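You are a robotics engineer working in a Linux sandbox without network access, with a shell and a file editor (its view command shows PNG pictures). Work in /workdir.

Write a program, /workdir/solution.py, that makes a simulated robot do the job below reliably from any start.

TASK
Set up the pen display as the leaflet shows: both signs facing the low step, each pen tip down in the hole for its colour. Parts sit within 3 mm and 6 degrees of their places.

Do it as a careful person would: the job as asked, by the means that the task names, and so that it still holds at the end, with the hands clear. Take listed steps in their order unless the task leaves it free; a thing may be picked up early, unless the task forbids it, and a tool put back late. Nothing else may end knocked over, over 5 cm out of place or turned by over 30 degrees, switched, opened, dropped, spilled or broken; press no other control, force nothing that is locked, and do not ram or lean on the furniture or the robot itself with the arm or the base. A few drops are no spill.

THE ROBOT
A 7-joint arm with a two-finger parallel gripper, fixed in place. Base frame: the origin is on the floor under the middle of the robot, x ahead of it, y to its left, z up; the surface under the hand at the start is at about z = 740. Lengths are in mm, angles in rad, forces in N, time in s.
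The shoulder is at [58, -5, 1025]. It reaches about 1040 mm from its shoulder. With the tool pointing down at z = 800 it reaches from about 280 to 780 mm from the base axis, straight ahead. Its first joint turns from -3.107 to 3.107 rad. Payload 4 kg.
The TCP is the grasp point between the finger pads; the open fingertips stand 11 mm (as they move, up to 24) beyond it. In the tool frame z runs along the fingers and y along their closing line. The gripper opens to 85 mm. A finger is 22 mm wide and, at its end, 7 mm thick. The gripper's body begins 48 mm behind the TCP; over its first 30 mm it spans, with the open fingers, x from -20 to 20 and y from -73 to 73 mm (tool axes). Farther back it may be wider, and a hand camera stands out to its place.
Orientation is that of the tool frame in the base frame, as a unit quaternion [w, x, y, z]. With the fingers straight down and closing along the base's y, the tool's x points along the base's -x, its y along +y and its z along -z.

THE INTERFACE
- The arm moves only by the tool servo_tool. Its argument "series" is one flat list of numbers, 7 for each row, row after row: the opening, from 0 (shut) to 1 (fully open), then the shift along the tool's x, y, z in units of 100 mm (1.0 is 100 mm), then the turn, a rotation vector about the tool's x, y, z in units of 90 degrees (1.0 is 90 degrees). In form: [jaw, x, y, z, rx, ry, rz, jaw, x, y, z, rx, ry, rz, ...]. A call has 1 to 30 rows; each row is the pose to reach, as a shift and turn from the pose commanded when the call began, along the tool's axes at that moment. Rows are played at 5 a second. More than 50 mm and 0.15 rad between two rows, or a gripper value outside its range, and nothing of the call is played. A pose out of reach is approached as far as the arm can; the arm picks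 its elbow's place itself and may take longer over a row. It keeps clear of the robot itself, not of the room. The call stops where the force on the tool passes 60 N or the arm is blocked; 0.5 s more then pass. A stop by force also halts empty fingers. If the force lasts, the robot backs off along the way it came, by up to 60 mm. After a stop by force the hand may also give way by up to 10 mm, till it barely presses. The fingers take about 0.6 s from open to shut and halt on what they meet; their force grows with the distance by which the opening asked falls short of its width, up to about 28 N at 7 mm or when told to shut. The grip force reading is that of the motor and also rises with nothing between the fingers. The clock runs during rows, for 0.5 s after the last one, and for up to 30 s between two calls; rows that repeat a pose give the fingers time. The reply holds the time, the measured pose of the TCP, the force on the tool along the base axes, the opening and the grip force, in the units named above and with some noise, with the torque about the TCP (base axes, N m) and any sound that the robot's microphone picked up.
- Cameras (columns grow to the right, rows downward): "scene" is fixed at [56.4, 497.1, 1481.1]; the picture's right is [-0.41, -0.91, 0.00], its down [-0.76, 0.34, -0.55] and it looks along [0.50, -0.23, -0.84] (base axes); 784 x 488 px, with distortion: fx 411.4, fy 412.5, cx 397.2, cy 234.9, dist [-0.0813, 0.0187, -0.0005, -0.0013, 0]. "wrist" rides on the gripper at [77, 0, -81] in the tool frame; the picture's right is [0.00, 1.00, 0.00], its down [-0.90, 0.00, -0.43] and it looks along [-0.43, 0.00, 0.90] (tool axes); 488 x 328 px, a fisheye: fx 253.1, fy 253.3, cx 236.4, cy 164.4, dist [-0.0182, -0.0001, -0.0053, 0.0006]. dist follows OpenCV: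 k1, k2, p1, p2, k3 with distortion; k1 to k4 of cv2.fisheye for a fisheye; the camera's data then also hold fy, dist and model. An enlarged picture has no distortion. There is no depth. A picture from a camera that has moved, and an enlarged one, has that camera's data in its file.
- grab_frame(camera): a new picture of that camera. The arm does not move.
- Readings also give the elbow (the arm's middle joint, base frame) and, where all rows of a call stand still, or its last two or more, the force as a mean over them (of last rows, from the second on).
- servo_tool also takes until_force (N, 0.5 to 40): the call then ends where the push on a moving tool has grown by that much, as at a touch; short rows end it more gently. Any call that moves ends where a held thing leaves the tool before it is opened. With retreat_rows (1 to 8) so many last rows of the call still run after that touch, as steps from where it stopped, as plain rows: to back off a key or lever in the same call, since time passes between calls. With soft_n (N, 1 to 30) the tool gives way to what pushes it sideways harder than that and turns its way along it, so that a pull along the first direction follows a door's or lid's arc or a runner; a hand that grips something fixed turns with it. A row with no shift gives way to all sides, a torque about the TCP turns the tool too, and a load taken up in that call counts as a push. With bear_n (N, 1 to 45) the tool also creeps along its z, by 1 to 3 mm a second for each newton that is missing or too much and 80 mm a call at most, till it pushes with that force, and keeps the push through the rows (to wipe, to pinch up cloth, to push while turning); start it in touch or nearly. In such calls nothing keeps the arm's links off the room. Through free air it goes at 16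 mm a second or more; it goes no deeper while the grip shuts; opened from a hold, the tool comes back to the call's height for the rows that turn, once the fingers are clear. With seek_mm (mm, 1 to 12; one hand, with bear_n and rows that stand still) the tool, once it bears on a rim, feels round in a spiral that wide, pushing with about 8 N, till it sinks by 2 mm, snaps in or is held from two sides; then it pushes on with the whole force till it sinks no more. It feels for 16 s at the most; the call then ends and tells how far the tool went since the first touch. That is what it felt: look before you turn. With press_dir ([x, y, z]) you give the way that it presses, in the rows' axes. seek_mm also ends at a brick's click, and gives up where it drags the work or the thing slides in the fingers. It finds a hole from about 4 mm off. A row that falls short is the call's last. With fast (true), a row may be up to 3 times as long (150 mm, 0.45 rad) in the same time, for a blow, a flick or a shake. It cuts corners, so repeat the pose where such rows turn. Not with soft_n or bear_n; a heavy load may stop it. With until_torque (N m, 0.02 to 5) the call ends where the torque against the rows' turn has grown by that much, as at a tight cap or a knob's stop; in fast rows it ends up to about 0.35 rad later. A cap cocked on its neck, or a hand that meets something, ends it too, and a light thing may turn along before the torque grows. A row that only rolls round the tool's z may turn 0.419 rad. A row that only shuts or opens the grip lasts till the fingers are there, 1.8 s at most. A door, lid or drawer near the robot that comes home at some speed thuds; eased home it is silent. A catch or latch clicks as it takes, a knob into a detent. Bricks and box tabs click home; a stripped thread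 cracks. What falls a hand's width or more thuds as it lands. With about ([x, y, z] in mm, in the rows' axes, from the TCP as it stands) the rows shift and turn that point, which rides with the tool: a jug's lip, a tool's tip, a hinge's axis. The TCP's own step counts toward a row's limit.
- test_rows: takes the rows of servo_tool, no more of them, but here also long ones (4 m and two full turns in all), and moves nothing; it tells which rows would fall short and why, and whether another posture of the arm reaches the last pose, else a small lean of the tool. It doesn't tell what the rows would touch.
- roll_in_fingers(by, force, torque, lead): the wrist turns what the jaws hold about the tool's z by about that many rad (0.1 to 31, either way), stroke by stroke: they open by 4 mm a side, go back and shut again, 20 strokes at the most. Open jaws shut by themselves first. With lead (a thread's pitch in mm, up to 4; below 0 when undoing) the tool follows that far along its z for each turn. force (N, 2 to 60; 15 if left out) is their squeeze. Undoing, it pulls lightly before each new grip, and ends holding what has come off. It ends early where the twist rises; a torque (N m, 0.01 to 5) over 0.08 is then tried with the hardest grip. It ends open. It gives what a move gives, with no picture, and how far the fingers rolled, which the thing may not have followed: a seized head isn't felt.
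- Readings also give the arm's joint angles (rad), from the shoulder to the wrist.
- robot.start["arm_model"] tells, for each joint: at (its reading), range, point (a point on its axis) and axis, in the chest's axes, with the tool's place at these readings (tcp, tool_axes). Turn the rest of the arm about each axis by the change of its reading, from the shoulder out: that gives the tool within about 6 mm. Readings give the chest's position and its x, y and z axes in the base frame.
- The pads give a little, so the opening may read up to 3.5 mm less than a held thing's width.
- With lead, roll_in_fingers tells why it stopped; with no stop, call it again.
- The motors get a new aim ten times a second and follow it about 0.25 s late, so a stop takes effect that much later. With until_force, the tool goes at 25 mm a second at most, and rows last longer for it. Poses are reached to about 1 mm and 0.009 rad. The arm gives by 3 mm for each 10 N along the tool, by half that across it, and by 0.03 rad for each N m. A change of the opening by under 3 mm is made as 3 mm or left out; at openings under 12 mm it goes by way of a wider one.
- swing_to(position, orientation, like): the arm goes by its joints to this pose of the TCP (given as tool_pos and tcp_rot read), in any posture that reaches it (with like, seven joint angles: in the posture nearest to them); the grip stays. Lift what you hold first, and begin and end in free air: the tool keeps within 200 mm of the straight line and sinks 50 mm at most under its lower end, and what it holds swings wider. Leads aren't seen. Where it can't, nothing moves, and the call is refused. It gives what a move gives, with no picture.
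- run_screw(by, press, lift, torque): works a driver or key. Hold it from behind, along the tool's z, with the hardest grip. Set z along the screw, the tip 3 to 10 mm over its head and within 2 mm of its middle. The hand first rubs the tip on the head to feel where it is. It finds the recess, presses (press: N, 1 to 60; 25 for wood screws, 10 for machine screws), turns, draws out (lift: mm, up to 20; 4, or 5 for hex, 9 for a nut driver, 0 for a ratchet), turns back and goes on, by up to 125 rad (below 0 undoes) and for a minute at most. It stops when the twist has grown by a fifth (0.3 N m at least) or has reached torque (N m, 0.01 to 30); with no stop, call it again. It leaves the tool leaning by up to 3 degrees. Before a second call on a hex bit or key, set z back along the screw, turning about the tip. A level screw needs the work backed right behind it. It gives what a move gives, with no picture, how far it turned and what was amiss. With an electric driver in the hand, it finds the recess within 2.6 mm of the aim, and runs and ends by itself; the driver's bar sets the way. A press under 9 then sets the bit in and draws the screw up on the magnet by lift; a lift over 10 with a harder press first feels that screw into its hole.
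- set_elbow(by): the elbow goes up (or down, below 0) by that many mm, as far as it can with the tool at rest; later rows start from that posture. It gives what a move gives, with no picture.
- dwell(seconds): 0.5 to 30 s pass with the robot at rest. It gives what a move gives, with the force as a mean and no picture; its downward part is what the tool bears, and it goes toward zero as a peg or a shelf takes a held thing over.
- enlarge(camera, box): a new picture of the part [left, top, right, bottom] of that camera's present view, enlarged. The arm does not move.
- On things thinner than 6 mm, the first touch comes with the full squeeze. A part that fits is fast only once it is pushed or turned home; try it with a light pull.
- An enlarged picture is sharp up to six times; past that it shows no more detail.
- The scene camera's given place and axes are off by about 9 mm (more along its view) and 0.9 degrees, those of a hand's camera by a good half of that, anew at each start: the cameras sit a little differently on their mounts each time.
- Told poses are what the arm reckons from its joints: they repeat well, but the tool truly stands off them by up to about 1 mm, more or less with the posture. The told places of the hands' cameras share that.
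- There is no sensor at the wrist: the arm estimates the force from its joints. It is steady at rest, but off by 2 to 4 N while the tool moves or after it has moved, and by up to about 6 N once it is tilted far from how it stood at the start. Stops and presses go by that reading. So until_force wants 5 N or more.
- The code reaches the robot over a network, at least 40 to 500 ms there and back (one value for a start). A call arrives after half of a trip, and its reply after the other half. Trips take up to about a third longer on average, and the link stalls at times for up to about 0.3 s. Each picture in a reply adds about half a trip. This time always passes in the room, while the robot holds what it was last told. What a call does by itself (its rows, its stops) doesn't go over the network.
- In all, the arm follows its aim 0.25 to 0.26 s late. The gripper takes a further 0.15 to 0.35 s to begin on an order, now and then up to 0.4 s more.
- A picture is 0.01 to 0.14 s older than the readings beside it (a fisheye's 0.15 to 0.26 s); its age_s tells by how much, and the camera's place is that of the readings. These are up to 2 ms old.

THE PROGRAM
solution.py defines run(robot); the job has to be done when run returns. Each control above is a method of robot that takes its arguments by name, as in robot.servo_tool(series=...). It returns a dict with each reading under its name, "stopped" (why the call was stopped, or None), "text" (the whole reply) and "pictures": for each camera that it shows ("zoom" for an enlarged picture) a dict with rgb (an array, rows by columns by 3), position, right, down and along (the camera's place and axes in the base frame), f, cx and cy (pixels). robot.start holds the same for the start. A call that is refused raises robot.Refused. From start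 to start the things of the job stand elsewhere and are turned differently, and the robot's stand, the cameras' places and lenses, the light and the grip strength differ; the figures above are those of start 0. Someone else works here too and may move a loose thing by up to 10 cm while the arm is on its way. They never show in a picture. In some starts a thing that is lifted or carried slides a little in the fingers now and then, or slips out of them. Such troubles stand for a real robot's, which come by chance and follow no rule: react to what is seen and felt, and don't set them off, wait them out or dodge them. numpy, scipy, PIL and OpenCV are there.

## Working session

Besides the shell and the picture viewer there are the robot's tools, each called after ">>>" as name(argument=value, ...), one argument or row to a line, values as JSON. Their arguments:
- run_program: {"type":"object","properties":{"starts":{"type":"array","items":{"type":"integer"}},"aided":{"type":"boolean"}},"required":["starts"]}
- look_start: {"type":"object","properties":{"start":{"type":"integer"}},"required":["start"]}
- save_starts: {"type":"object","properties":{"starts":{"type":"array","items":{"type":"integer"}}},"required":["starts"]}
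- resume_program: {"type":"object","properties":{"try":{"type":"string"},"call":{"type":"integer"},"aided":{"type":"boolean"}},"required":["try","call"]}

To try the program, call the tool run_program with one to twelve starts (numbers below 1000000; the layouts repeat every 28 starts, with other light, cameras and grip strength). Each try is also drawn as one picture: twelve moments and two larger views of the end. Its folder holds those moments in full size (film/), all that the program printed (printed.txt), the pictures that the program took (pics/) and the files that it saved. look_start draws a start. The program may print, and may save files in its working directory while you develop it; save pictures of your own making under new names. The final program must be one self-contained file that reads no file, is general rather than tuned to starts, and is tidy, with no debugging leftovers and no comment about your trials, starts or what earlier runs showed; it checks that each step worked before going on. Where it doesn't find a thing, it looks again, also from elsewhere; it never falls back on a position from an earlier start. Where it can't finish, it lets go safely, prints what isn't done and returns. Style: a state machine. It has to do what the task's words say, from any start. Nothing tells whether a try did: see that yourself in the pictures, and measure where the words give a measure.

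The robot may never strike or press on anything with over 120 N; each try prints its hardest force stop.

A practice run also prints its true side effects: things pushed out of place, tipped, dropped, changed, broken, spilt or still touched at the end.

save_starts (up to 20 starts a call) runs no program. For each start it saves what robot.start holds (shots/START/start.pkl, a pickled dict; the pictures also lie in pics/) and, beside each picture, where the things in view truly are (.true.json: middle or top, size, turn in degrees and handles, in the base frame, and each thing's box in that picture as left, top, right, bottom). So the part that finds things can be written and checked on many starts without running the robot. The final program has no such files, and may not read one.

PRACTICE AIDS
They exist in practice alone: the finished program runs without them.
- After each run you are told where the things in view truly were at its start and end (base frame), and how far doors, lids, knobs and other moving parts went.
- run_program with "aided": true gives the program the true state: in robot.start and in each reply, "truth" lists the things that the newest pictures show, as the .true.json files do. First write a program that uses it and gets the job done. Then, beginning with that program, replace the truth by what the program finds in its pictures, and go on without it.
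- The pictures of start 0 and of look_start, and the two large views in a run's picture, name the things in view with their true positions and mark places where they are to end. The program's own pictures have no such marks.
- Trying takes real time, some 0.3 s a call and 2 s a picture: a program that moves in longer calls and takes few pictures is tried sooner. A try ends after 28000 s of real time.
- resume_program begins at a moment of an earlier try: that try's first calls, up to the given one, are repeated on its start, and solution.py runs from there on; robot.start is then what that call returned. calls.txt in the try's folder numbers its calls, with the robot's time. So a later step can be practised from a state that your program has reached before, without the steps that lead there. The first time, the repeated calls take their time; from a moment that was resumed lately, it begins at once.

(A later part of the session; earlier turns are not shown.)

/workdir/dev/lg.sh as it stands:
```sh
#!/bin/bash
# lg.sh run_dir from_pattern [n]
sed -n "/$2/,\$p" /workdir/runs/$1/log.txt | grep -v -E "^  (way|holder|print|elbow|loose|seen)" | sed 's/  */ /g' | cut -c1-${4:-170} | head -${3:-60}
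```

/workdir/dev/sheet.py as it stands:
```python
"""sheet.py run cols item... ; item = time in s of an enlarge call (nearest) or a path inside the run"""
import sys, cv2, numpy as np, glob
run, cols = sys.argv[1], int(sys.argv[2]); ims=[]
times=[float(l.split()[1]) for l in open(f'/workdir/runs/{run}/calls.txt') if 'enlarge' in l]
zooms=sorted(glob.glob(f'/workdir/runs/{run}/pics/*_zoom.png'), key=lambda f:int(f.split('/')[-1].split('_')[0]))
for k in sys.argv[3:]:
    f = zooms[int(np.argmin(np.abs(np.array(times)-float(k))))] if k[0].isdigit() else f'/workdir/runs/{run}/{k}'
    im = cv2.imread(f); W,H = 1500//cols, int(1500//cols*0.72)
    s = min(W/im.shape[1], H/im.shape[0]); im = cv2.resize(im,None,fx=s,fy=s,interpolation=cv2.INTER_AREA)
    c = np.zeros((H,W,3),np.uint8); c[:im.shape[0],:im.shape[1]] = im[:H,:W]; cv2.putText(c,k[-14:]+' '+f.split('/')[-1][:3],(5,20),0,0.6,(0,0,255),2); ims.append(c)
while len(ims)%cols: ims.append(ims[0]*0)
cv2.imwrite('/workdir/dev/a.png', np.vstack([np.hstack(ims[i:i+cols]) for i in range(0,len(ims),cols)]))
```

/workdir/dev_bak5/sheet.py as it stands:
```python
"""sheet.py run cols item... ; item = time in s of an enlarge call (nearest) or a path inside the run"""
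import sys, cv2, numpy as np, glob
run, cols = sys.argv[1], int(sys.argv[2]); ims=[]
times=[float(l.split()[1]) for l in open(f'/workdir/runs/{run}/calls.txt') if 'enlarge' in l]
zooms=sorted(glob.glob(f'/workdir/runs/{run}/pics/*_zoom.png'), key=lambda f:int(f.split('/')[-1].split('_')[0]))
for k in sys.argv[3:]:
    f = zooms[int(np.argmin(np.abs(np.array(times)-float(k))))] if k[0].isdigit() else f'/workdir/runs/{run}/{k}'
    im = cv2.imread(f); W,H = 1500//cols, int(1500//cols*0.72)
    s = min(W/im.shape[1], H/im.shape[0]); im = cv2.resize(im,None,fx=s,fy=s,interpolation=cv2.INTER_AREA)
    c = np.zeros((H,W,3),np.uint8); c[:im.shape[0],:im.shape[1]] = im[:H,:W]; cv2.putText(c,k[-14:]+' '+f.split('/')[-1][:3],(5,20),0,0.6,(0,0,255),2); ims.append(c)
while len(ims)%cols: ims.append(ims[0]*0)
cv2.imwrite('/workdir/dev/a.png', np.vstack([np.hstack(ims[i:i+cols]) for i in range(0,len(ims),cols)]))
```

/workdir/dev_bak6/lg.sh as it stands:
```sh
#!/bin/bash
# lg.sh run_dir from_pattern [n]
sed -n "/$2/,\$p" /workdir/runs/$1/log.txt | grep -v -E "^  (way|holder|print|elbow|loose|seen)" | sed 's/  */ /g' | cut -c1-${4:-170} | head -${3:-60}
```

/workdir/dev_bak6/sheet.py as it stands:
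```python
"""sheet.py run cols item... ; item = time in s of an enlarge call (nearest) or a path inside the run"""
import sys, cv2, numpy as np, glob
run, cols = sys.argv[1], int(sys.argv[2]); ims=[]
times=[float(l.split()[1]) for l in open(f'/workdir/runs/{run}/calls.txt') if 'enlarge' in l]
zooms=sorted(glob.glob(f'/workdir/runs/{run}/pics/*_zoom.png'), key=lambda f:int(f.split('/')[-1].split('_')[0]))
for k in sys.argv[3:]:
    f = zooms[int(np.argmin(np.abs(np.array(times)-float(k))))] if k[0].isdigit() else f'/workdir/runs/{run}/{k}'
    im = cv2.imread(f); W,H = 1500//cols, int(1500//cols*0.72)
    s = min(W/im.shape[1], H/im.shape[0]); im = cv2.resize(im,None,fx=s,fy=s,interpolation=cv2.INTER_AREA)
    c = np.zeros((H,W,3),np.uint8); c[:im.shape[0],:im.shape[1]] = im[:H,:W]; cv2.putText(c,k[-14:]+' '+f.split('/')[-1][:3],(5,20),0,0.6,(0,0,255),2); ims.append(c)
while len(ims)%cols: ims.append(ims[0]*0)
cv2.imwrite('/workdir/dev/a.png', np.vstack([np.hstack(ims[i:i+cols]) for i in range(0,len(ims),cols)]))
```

>>> run_program(
  starts=[101,105,106,107,108],
  aided=true,
)

```text
start 101: the program ran to its end; ended at 1038 s after 472 calls; force stops 0; side effects: none; picture: runs/030_start101/film.png
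truly, at the start (base frame, mm): resin base middle [406.0, 406.0, 752.0], turned 142.0 degrees; stepped side middle [157.0, 691.0, 846.0], turned -70.0 degrees; stepped side middle [182.0, 620.0, 846.0], turned -70.0 degrees; riser block middle [194.0, 546.0, 777.0], turned -163.0 degrees; pen rail middle [27.0, 565.0, 770.0], turned -70.0 degrees; pen rail middle [81.0, 584.0, 770.0], turned -70.0 degrees; header sign middle [636.0, 240.0, 775.0], turned -45.0 degrees; price sign middle [590.0, 194.0, 766.0], turned -45.0 degrees; green click pen middle [533.0, 54.0, 830.0], turned -45.0 degrees; blue click pen middle [533.0, 138.0, 830.0], turned -45.0 degrees; purple click pen middle [449.0, 136.0, 830.0], turned -45.0 degrees; red click pen middle [576.0, 94.0, 830.0], turned -45.0 degrees; gold click pen middle [490.0, 181.0, 830.0], turned -45.0 degrees; pink click pen middle [490.0, 96.0, 830.0], turned -45.0 degrees; stand parts board middle [129.0, 601.0, 753.0], turned -70.0 degrees
truly, at the end (base frame, mm): resin base middle [406.0, 406.0, 752.0], turned 142.0 degrees; stepped side middle [346.0, 452.0, 852.0], turned 142.0 degrees; stepped side middle [464.0, 360.0, 852.0], turned 142.0 degrees; riser block middle [391.0, 388.0, 777.0], turned 142.0 degrees; pen rail middle [420.0, 424.0, 816.0], turned 142.0 degrees; pen rail middle [391.0, 387.0, 848.0], turned 142.0 degrees; header sign middle [371.0, 362.0, 953.0], turned 142.0 degrees; price sign middle [439.0, 449.0, 784.0], turned 142.0 degrees; green click pen middle [420.0, 362.0, 862.0], turned 112.0 degrees; blue click pen middle [389.0, 387.0, 862.0], turned -38.0 degrees; purple click pen middle [359.0, 410.0, 862.0], turned -38.0 degrees; red click pen middle [454.0, 400.0, 830.0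], turned -38.0 degrees; gold click pen middle [420.0, 425.0, 830.0], turned -68.0 degrees; pink click pen middle [388.0, 447.0, 830.0], turned -39.0 degrees; pen display leaflet middle [548.0, 632.0, 873.0], turned -39.0 degrees
slip green pen: injected slip
slip purple pen: injected slip
slip gold pen: injected slip
The pen display is set up.
VERDICT ['red pen 3.3mm 4deg'] t 1038

start 105: the program ran to its end; ended at 652 s after 360 calls; force stops 0; side effects: none; picture: runs/030_start105/film.png
truly, at the start (base frame, mm): resin base middle [483.0, 320.0, 752.0], turned 33.0 degrees; stepped side middle [218.0, 581.0, 846.0], turned -48.0 degrees; stepped side middle [269.0, 526.0, 846.0], turned -48.0 degrees; riser block middle [367.0, 466.0, 777.0], turned 171.0 degrees; pen rail middle [147.0, 415.0, 770.0], turned -48.0 degrees; pen rail middle [190.0, 454.0, 770.0], turned -48.0 degrees; header sign middle [708.0, 169.0, 775.0], turned -50.0 degrees; price sign middle [658.0, 127.0, 766.0], turned -50.0 degrees; green click pen middle [589.0, -8.0, 830.0], turned -50.0 degrees; blue click pen middle [596.0, 76.0, 830.0], turned -50.0 degrees; purple click pen middle [512.0, 81.0, 830.0], turned -50.0 degrees; red click pen middle [636.0, 28.0, 830.0], turned -50.0 degrees; gold click pen middle [557.0, 122.0, 830.0], turned -50.0 degrees; pink click pen middle [550.0, 38.0, 830.0], turned -50.0 degrees; stand parts board middle [227.0, 488.0, 753.0], turned -48.0 degrees
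truly, at the end (base frame, mm): resin base middle [483.0, 320.0, 752.0], turned 33.0 degrees; stepped side middle [546.0, 362.0, 852.0], turned 33.0 degrees; stepped side middle [419.0, 281.0, 852.0], turned 33.0 degrees; riser block middle [470.0, 341.0, 777.0], turned -148.0 degrees; pen rail middle [495.0, 303.0, 816.0], turned -147.0 degrees; pen rail middle [469.0, 341.0, 848.0], turned -147.0 degrees; header sign middle [452.0, 369.0, 953.0], turned 33.0 degrees; price sign middle [512.0, 276.0, 784.0], turned 33.0 degrees; green click pen middle [436.0, 321.0, 862.0], turned -148.0 degrees; blue click pen middle [504.0, 122.0, 764.0], turned -55.0 degrees; purple click pen middle [512.0, 79.0, 830.0], turned -50.0 degrees; red click pen middle [635.0, 28.0, 830.0], turned -50.0 degrees; gold click pen middle [557.0, 122.0, 830.0], turned -50.0 degrees; pink click pen middle [549.0, 37.0, 830.0], turned -50.0 degrees; pen display leaflet middle [719.0, 444.0, 873.0], turned -46.0 degrees
slip blue pen: injected slip
approach blue pen: the hand did not get there
survey blue pen: the hand did not get there
survey blue pen: the hand did not get there
survey blue pen: the hand did not get there
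survey blue pen: the hand did not get there
survey blue pen: the hand did not get there
survey blue pen: the hand did not get there
survey blue pen: the hand did not get there
survey blue pen: the hand did not get there
survey blue pen: the hand did not get there
survey blue pen: the hand did not get there
survey blue pen: the hand did not get there
survey blue pen: the hand did not get there
survey blue pen: the hand did not get there
survey blue pen: the hand did not get there
survey blue pen: the hand did not get there
survey blue pen: the hand did not get there
survey blue pen: the hand did not get there
survey blue pen: the hand did not get there
survey blue pen: the hand did not get there
survey blue pen: the hand did not get there
survey blue pen: the hand did not get there
survey blue pen: the hand did not get there
Not done: blue pen, purple pen, red pen, gold pen, pink pen
VERDICT ['blue pen 241.7mm 90deg', 'purple pen 284.6mm 6deg', 'red pen 306.3mm 1deg', 'gold pen 189.9mm 1deg', 'pink pen 286.5mm 1deg'] t 652

start 106: the program ran to its end; ended at 1313 s after 585 calls; force stops 0; side effects: pd blue on the floor; picture: runs/030_start106/film.png
truly, at the start (base frame, mm): resin base middle [476.0, 323.0, 752.0], turned -31.0 degrees; stepped side middle [191.0, 563.0, 846.0], turned -41.0 degrees; stepped side middle [248.0, 513.0, 846.0], turned -41.0 degrees; riser block middle [303.0, 470.0, 777.0], turned 49.0 degrees; pen rail middle [140.0, 390.0, 770.0], turned -41.0 degrees; pen rail middle [177.0, 433.0, 770.0], turned -41.0 degrees; header sign middle [704.0, 157.0, 775.0], turned -47.0 degrees; price sign middle [657.0, 113.0, 766.0], turned -47.0 degrees; green click pen middle [595.0, -26.0, 830.0], turned -47.0 degrees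; blue click pen middle [597.0, 59.0, 830.0], turned -47.0 degrees; purple click pen middle [514.0, 59.0, 830.0], turned -47.0 degrees; red click pen middle [639.0, 13.0, 830.0], turned -47.0 degrees; gold click pen middle [556.0, 103.0, 830.0], turned -47.0 degrees; pink click pen middle [553.0, 18.0, 830.0], turned -47.0 degrees; stand parts board middle [211.0, 471.0, 753.0], turned -41.0 degrees; pen display leaflet middle [612.0, 543.0, 873.0], turned -38.0 degrees
truly, at the end (base frame, mm): resin base middle [476.0, 323.0, 752.0], turned -31.0 degrees; stepped side middle [540.0, 286.0, 852.0], turned -31.0 degrees; stepped side middle [412.0, 363.0, 852.0], turned -31.0 degrees; riser block middle [489.0, 344.0, 777.0], turned -31.0 degrees; pen rail middle [464.0, 306.0, 816.0], turned 149.0 degrees; pen rail middle [488.0, 345.0, 848.0], turned 149.0 degrees; header sign middle [506.0, 372.0, 953.0], turned -31.0 degrees; price sign middle [448.0, 278.0, 784.0], turned -31.0 degrees; green click pen middle [456.0, 366.0, 862.0], turned -31.0 degrees; purple click pen middle [522.0, 326.0, 862.0], turned 150.0 degrees; red click pen middle [432.0, 327.0, 830.0], turned 149.0 degrees; gold click pen middle [466.0, 306.0, 830.0], turned -88.0 degrees; pink click pen middle [499.0, 286.0, 830.0], turned 149.0 degrees; pen display leaflet middle [612.0, 543.0, 873.0], turned -38.0 degrees
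carry riser: the fingers are empty
slip green pen: injected slip
approach green pen: the hand did not get there
slip blue pen: injected slip
search blue pen: it is nowhere to be seen
search blue pen: it is nowhere to be seen
search blue pen: it is nowhere to be seen
slip gold pen: injected slip
carry gold pen: the fingers are empty
Not done: blue pen
VERDICT ['blue ?'] t 1312

start 107: the program ran to its end; ended at 1539 s after 620 calls; force stops 0; side effects: none; picture: runs/030_start107/film.png
truly, at the start (base frame, mm): resin base middle [432.0, 329.0, 752.0], turned -132.0 degrees; stepped side middle [238.0, 635.0, 846.0], turned -47.0 degrees; stepped side middle [289.0, 580.0, 846.0], turned -47.0 degrees; riser block middle [382.0, 514.0, 777.0], turned 143.0 degrees; pen rail middle [168.0, 469.0, 770.0], turned -47.0 degrees; pen rail middle [210.0, 507.0, 770.0], turned -47.0 degrees; header sign middle [740.0, 261.0, 775.0], turned -49.0 degrees; price sign middle [691.0, 218.0, 766.0], turned -49.0 degrees; green click pen middle [624.0, 81.0, 830.0], turned -49.0 degrees; blue click pen middle [630.0, 166.0, 830.0], turned -49.0 degrees; purple click pen middle [546.0, 169.0, 830.0], turned -49.0 degrees; red click pen middle [671.0, 118.0, 830.0], turned -49.0 degrees; gold click pen middle [590.0, 211.0, 830.0], turned -49.0 degrees; pink click pen middle [585.0, 126.0, 830.0], turned -49.0 degrees; pen and sign board middle [661.0, 192.0, 769.0], turned -49.0 degrees
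truly, at the end (base frame, mm): resin base middle [432.0, 329.0, 752.0], turned -132.0 degrees; stepped side middle [382.0, 273.0, 852.0], turned -132.0 degrees; stepped side middle [483.0, 384.0, 852.0], turned -132.0 degrees; riser block middle [449.0, 313.0, 777.0], turned 47.0 degrees; pen rail middle [415.0, 343.0, 816.0], turned -132.0 degrees; pen rail middle [450.0, 313.0, 848.0], turned -132.0 degrees; header sign middle [284.0, 620.0, 840.0], turned -99.0 degrees; price sign middle [392.0, 366.0, 784.0], turned -132.0 degrees; green click pen middle [477.0, 341.0, 862.0], turned 48.0 degrees; blue click pen middle [450.0, 311.0, 862.0], turned 48.0 degrees; purple click pen middle [423.0, 282.0, 862.0], turned 48.0 degrees; red click pen middle [442.0, 371.0, 830.0], turned 47.0 degrees; gold click pen middle [414.0, 344.0, 830.0], turned 47.0 degrees; pink click pen middle [390.0, 314.0, 830.0], turned 47.0 degrees; pen and sign board middle [660.0, 192.0, 769.0], turned -49.0 degrees
slip price sign: injected slip
slip header sign: injected slip
take header sign: the fingers are empty
search header sign: the hand did not get there
search header sign: the hand did not get there
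search header sign: the hand did not get there
search header sign: the hand did not get there
search header sign: it is nowhere to be seen
Not done: header sign
VERDICT ['header sign BACKWARDS', 'header sign 396.8mm 77deg'] t 1539

start 108: the program ran to its end; ended at 838 s after 244 calls; force stops 0; side effects: none; picture: runs/030_start108/film.png
truly, at the start (base frame, mm): resin base middle [432.0, 359.0, 752.0], turned -120.0 degrees; stepped side middle [183.0, 623.0, 846.0], turned -44.0 degrees; stepped side middle [237.0, 571.0, 846.0], turned -44.0 degrees; riser block middle [290.0, 525.0, 777.0], turned 46.0 degrees; pen rail middle [123.0, 453.0, 770.0], turned -44.0 degrees; pen rail middle [163.0, 494.0, 770.0], turned -44.0 degrees; header sign middle [697.0, 224.0, 775.0], turned -50.0 degrees; price sign middle [647.0, 182.0, 766.0], turned -50.0 degrees; green click pen middle [578.0, 46.0, 830.0], turned -50.0 degrees; blue click pen middle [585.0, 131.0, 830.0], turned -50.0 degrees; purple click pen middle [501.0, 136.0, 830.0], turned -50.0 degrees; red click pen middle [625.0, 83.0, 830.0], turned -50.0 degrees; gold click pen middle [546.0, 177.0, 830.0], turned -50.0 degrees; pink click pen middle [539.0, 92.0, 830.0], turned -50.0 degrees; pen and sign board middle [617.0, 156.0, 769.0], turned -50.0 degrees
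truly, at the end (base frame, mm): resin base middle [432.0, 359.0, 752.0], turned -120.0 degrees; stepped side middle [184.0, 622.0, 846.0], turned -44.0 degrees; stepped side middle [359.0, 444.0, 785.0], turned 136.0 degrees; riser block middle [291.0, 524.0, 777.0], turned 46.0 degrees; pen rail middle [124.0, 452.0, 770.0], turned -44.0 degrees; pen rail middle [163.0, 493.0, 770.0], turned -44.0 degrees; header sign middle [697.0, 224.0, 775.0], turned -50.0 degrees; price sign middle [647.0, 182.0, 766.0], turned -50.0 degrees; green click pen middle [578.0, 46.0, 830.0], turned -50.0 degrees; blue click pen middle [585.0, 131.0, 830.0], turned -50.0 degrees; purple click pen middle [501.0, 136.0, 830.0], turned -50.0 degrees; red click pen middle [625.0, 83.0, 830.0], turned -50.0 degrees; gold click pen middle [546.0, 177.0, 830.0], turned -50.0 degrees; pink click pen middle [539.0, 92.0, 830.0], turned -50.0 degrees; stand parts board middle [199.0, 530.0, 753.0], turned -44.0 degrees
slip left side: injected slip
search left side: it is nowhere to be seen
search left side: it is nowhere to be seen
search left side: it is nowhere to be seen
Not done: left side, right side, riser, low rail, high rail, price sign, header sign, green pen, blue pen, purple pen, red pen, gold pen, pink pen
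VERDICT ['left side 130.4mm 99deg', 'right side 169.2mm 99deg'] t 837
```

```bash
cd /workdir/dev && ./lg.sh 030_start105 "search blue pen" 24 220; grep -h -B3 -A1 "travel" ../runs/030_start106/log.txt | sed 's/  */ /g' | cut -c1-250 | head -20
```

```text
[511] search blue pen
 guesses [([563.1, 178.9, 809.0, 0.5, -1.6, 0.5], 0.59, 74)]
 examine [563.218 164.095 768.047 0.479 -1.517 0.479] 0.85 319 True 6.7
 examine [429.615 69.094 762.977 -1.861 -0.606 -1.861] 0.77 288 True 1.7
[525] choose blue pen
[525] approach blue pen
 plan base [ 0. 24. 25.5 -0. -0. -1.571] grasp [ 18.452 0. 136.554 2.977 0. -1.003] 14.9
 travel miss 35.89159266082187 0.010332789664256374 None [ 2.541 -1.756 0.358 2.534 1.58 2.049 -0.976]
 travel miss 37.9305867667156 0.012671826675014316 None [ 2.538 -1.759 0.354 2.527 1.58 2.044 -0.962]
TROUBLE the hand did not get there 546.5 24.3 None
[546] recover blue pen
[550] survey blue pen
 travel miss 38.20897391704538 0.1480022111153785 None [ 3.063 -0.887 1.518 1.236 0.965 1.691 -0.293]
 travel miss 38.20897391704538 0.1480022111153785 None [ 3.063 -0.887 1.518 1.236 0.965 1.693 -0.293]
TROUBLE the hand did not get there 555.9 30.4 None
[556] recover blue pen
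[558] survey blue pen
 travel miss 39.89821771308257 0.14211820868215458 None [ 3.06 -0.798 1.655 1.208 0.84 1.627 -0.218]
 travel miss 39.92733602640117 0.14211820868215458 None [ 3.06 -0.796 1.655 1.208 0.84 1.627 -0.218]
TROUBLE the hand did not get there 560.4 36.5 None
[560] recover blue pen
[563] survey blue pen
 travel miss 45.10126914805335 0.15250249332850843 None [ 3.056 -0.789 1.646 1.185 0.833 1.642 -0.204]
 travel miss 45.10126914805335 0.15250249332850843 None [ 3.056 -0.789 1.646 1.185 0.833 1.642 -0.204]
[647] approach green pen
 plan base [-40. 24. 25.5 -0. -0. -1.571] grasp [ 18.452 0. 104.554 2.977 0. -1.003] 15.2
 way 30.0 level 1070
 travel miss 232.79310621943208 0.03594595111425147 None [ 1.878 -0.063 0.051 2.272 1.243 0.735 -1.834]
 travel miss 143.0938629286164 0.026355392609813465 None [ 1.847 0.166 0.023 2.447 1.707 0.693 -2.457]
TROUBLE the hand did not get there 665.5 24.5 None
--
[703] approach green pen
 plan base [-40. 24. 25.5 -0. -0. -1.571] grasp [ 18.452 0. 104.554 2.977 0. -1.003] 15.2
 way 30.0 level 1070
 travel miss 234.03792821908783 0.044683397068123576 None [-0.457 0.07 -2.241 2.246 1.293 0.73 -1.817]
 elbow [254.8, 356.9, 1133.1] [ 1.096 1.326 -1.253 2.529 2.026 2.049 -2.74 ]
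```

```bash
cd /workdir/dev && ./lg.sh 030_start107 "search header sign" 70 200 | grep -v -E "rock|lifted|choose"
```

```text
[449] search header sign
 guesses [([723.5, 245.7, 766.0, 1.4, -0.8, -0.9], 0.99, 315), ([723.5, 245.7, 765.9, -0.9, -1.5, 1.5], 0.99, 315), ([723.0, 246.5, 768.2, -0.9, -1.6, 1.5], 0.98, 315), ([679.1, 222.8, 765.3, -1.4, 0.
 examine [725.212 244.619 760.151 1.397 -0.852 -0.852] 0.9 412 True 0.0
[477] approach header sign
 plan parts board [ 0. 79.5 81. 1.209 1.209 -1.209] grasp [-11.147 19.362 25. -0.828 1.67 -1.67 ] 21.3
 part [-0.314 -0.889 -0.298 0.001 0. -0.001] 1.0 81
[496] take header sign
 touch [ 0.206 -0.054 -0.206] [-0.3 -1.5 2. ]
 grip 50.2 [ 0.2 -1.4 3.8] [-1.082 0.166 -1.209 -0.005 -0. -0.002]
[508] carry header sign
 part [ 0.742 1.048 -0.231 0.002 -0.002 0. ] 0.91 124
[524] insert header sign
 down [ 0.62 0.336 -0.203 -0.001 0.004 0.004] [-2.295 3.862 4.6 ]
 part [ 0.306 0.012 0.054 -0.001 -0.001 -0.002] 0.91 106
[528] release header sign
[532] locate header sign
 examine [296.292 606.446 836.745 1.789 0.521 -1.672] 0.88 251 True -8.9
[543] approach header sign
 plan pen board [ 0. 40. -8. 0. 0. 0.] grasp [-4. 0. 45.8 0. 2.542 0. ] 7.0
 travel stop stopped in row 7: the arm was blocked (arm near the robot's body); the commanded pose is now the measured one [ 1.679 0.485 0.14 1.496 0.894 0.979 -1.393]
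 travel miss 99.78914721992828 0.2470593037439402 stopped in row 7: the arm was blocked (arm near the robot's body); the commanded pose is now the measured one [ 1.679 0.485 0.14 1.496 0.894 0.979 -1.
 part [-0.84 0.454 -0.392 0. -0.001 -0.001] 0.82 9
 part [-0.839 0.502 -0.408 0.002 -0.001 -0. ] 0.82 9
[557] take header sign
TROUBLE the fingers are empty 562.8 0.0 None
[563] recover header sign
[568] survey header sign
 spot parts board [240.295 554.952 757.403 0. -0. 2.335] 1.0 249
[588] locate header sign
 examine [298.567 594.364 826.788 0.539 -1.302 0.458] 0.11 41 False -9.0
[600] search header sign
 guesses [([92.0, 443.9, 761.5, 0.7, 1.6, 1.9], 0.61, 188), ([102.2, 433.8, 761.7, 0.7, 1.6, 1.9], 0.6, 186), ([128.6, 474.7, 762.8, -0.7, -1.8, 1.6], 0.54, 167)]
 examine [ 88.33 437.839 758.617 0.919 1.906 1.661] 0.38 235 True -0.5
 examine [ 98.577 427.683 757.469 0.899 1.87 1.688] 0.29 154 True -0.1
 examine [126.442 472.467 759.356 1.47 -0.56 -0.723] 0.31 185 True -0.5
 guesses []
 guesses [([-101.9, 131.4, 743.3, -1.0, 1.5, -1.5], 0.61, 200), ([-105.1, 123.9, 763.4, -1.0, 1.5, -1.6], 0.61, 198), ([252.1, 477.2, 763.5, -0.8, 1.9, -1.7], 0.6, 196), ([252.1, 477.2, 763.8, 1.6, 0.
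 travel miss 154.21922744877332 0.10495332217999749 None [ 1.222 -0.119 -0.483 2.054 -0.054 1.192 0.918]
 travel miss 154.79076223706411 0.10739492204845735 None [ 1.22 -0.117 -0.482 2.054 -0.054 1.192 0.92 ]
TROUBLE the hand did not get there 691.1 16.0 None
[691] recover header sign
[695] survey header sign
[708] search header sign
 guesses [([87.7, 431.0, 742.1, 0.8, 1.7, 1.8], 0.61, 152), ([128.2, 474.5, 763.5, -0.7, -1.8, 1.6], 0.57, 188)]
 examine [ 90.418 434.085 750.928 0.808 1.898 1.624] 0.38 239 True 1.2
 examine [119.596 465.216 753.799 1.723 -0.379 -0.847] 0.32 206 False -26.3
 guesses []
 guesses [([252.1, 477.1, 763.5, -0.8, 1.9, -1.7], 0.6, 192), ([-105.0, 124.4, 765.3, -1.0, 1.5, -1.5], 0.6, 196), ([252.0, 477.1, 763.6, 1.6, 0.6, 0.6], 0.6, 193), ([-107.0, 120.0, 744.2, -0.9, 1.5, 
 examine [253.533 477.64 761.512 1.596 0.641 0.572] 0.43 224 False -3.9
 travel miss 134.87487971946035 0.09936063978765877 None [ 1.768 -0.15 -0.002 2.224 0. 1.07 -2.307]
 travel miss 135.3706276972895 0.09940087504770366 None [ 1.768 -0.15 0. 2.224 -0.002 1.07 -2.304]
TROUBLE the hand did not get there 804.6 22.0 None
[805] recover header sign
[808] survey header sign
[822] search header sign
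 guesses []
 guesses []
 guesses [([252.5, 477.1, 763.2, -0.8, 1.9, -1.7], 0.62, 199), ([252.5, 477.2, 763.5, 1.6, 0.6, 0.6], 0.62, 198), ([-101.4, 130.9, 743.0, -1.0, 1.5, -1.5], 0.6, 195), ([-104.8, 123.3, 763.8, -1.0, 1.5
 examine [253.466 477.843 758.792 1.527 0.619 0.58 ] 0.54 231 False -4.0
 travel miss 125.45463059699668 0.0965154357093392 None [ 1.766 -0.159 -0.002 2.234 0.002 1.066 -2.299]
 travel miss 126.09186972322975 0.0964947248163899 None [ 1.765 -0.157 0.002 2.232 0. 1.066 -2.293]
```

```bash
cd /workdir/dev && ./lg.sh 030_start108 "search left side" 16 200; python3 sheet.py 030_start108 2 film/11.png 120 2>&1 | tail -1; ls ../runs/030_start108/film
```

```text
[148] search left side
 guesses [([-154.6, 517.2, 762.9, 1.7, 0.8, -1.8], 0.75, 161), ([190.3, 661.1, 768.2, 0.6, 1.5, -0.5], 0.51, 175), ([249.3, 582.0, 756.8, 0.1, -0.1, -0.7], 0.52, 109)]
 examine [-141.953 499.935 768.302 1.969 0.769 -1.965] 0.24 215 True 2.4
 examine [181.687 652.085 765.278 0.707 1.419 -0.464] 0.27 192 False -6.6
 examine [250.557 583.21 757.992 0.132 -0.275 -0.723] 0.29 155 True -9.0
 guesses [([250.8, 583.8, 756.9, 0.2, -0.2, -0.7], 0.66, 158)]
 examine [250.787 583.47 757.584 0.139 -0.297 -0.721] 0.24 133 True -9.0
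 guesses [([403.8, 289.4, 765.4, 0.1, -0.1, -2.1], 0.61, 49)]
 examine [398.109 275.338 766.761 -0.028 -0.271 -1.806] 0.32 192 True -11.8
 guesses [([370.6, 250.9, 764.0, -0.5, -0.3, -2.0], 0.78, 245), ([288.4, 98.0, 766.5, 0.7, 1.6, -0.6], 0.51, 230)]
 examine [403.49 243.948 764.007 -0.273 -0.564 -2.027] 0.31 265 False -9.5
 examine [282.484 82.408 752.252 0.894 1.148 -0.227] 0.27 259 False -23.1
 guesses [([248.0, 581.9, 757.1, 0.1, -0.1, -0.7], 0.53, 159), ([358.5, 530.7, 765.2, 1.6, 1.0, -1.5], 0.5, 156)]
 examine [348.284 542.69 790.5 1.799 1.054 -1.182] 0.28 169 False -17.3
TROUBLE it is nowhere to be seen 360.6 16.0 None
[361] recover left side
AttributeError: 'NoneType' object has no attribute 'shape'
00_0s.png
01_31s.png
02_74s.png
03_109s.png
04_138s.png
05_190s.png
06_265s.png
07_354s.png
08_458s.png
09_580s.png
10_726s.png
11_838s.png
```

```bash
cd /workdir/dev && ls ../runs/030_start107/film; python3 sheet.py 030_start108 2 film/05_190s.png film/11_838s.png ../030_start107/film/11_1539s.png ../030_start105/film/11_652s.png
```

```text
00_0s.png
01_66s.png
02_112s.png
03_164s.png
04_236s.png
05_343s.png
06_541s.png
07_774s.png
08_1019s.png
09_1225s.png
10_1436s.png
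11_1539s.png
```

View /workdir/dev/a.png

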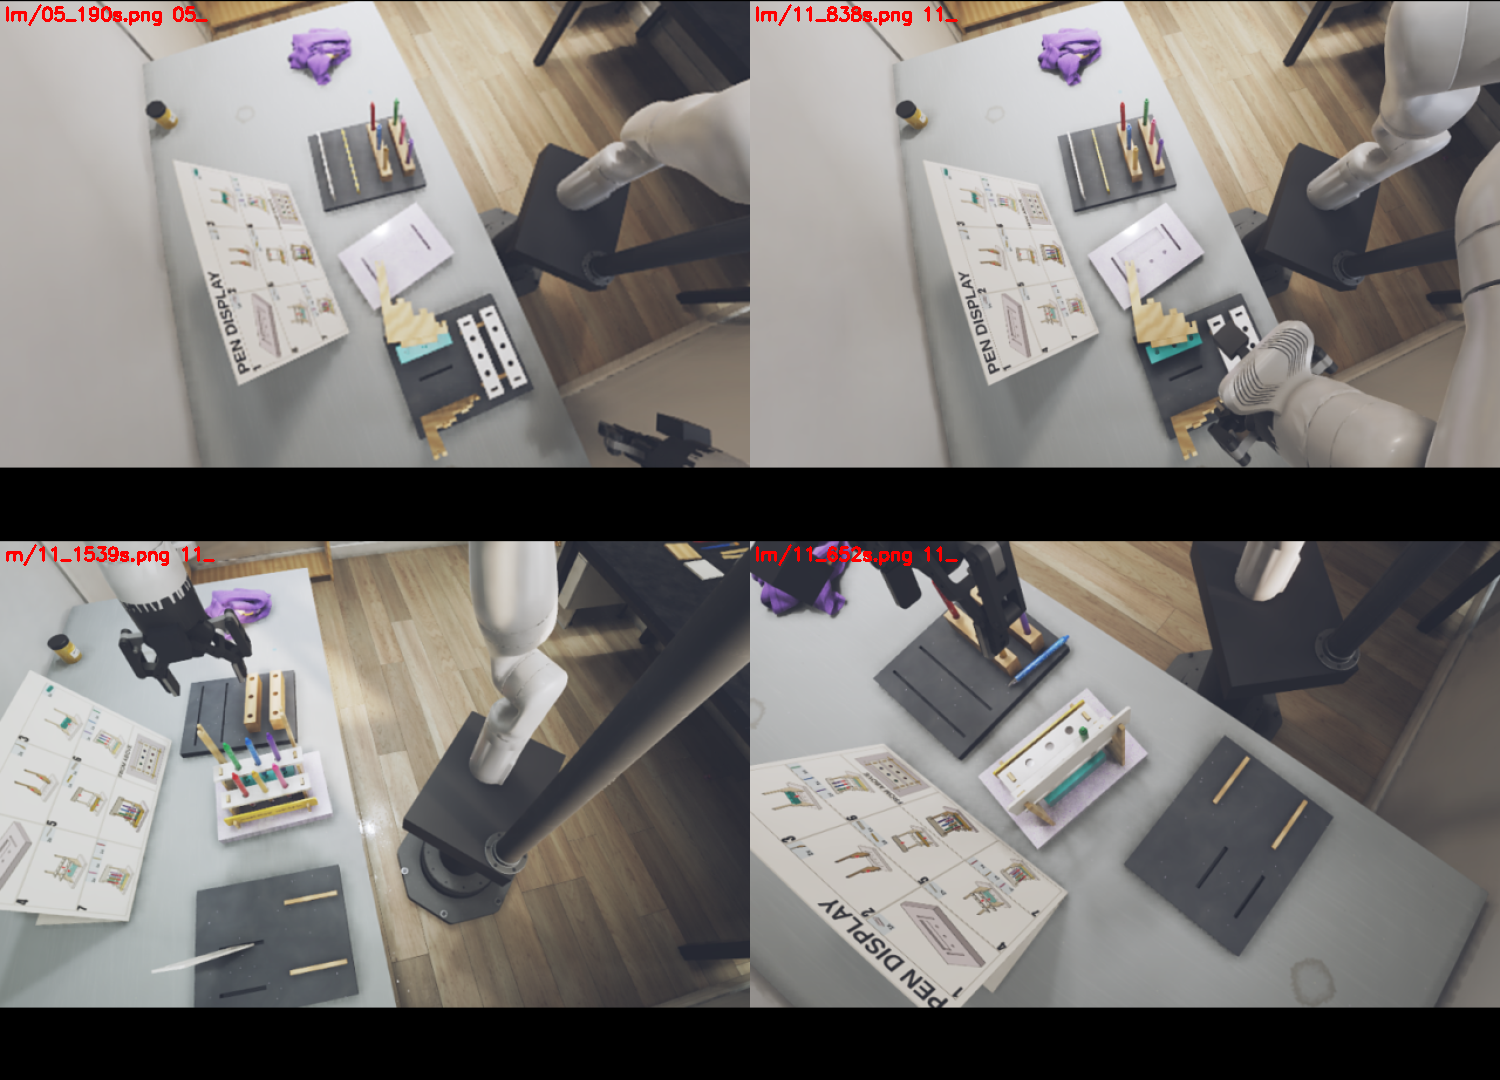

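```bash
cd /workdir/dev && sed -n '/^\[524\]/,/^\[600\]/p' ../runs/030_start107/log.txt | grep -E "holder|spot|print|way" | sed 's/  */ /g' | cut -c1-150; grep "spot parts" ../runs/030_start107/log.txt | head -2; python3 sheet.py 030_start107 4 528 537 543 557 581 588 594 600
```

```text
 holder parts board [ 0. -0.615 0.275 -0. 0. 0.001] 1.0 28
 way 30.0 level 1008
 print 0.01 0.0044021425
 print -0.46 0.0040922766
 way 30.0 level 1070
 way 30.0 level 1070
 way 30.0 level 1071
 holder base [-0.521 -0.57 -0.032 -0. -0. -0. ] 0.83 917
 holder pen board [ 0.056 0.421 -0.362 0. 0. -0.001] 0.9 453
 holder parts board [-0.663 4.154 0.018 0. 0. 0.022] 0.48 113
 spot parts board [240.295 554.952 757.403 0. -0. 2.335] 1.0 249
 print 0.38 0.022292461
 print -0.09 0.011233544
  spot parts board [247.638 541.439 757.696   0.001  -0.     -0.83 ] 0.82 2085
  spot parts board [240.295 554.952 757.403   0.     -0.      2.335] 1.0 249
```

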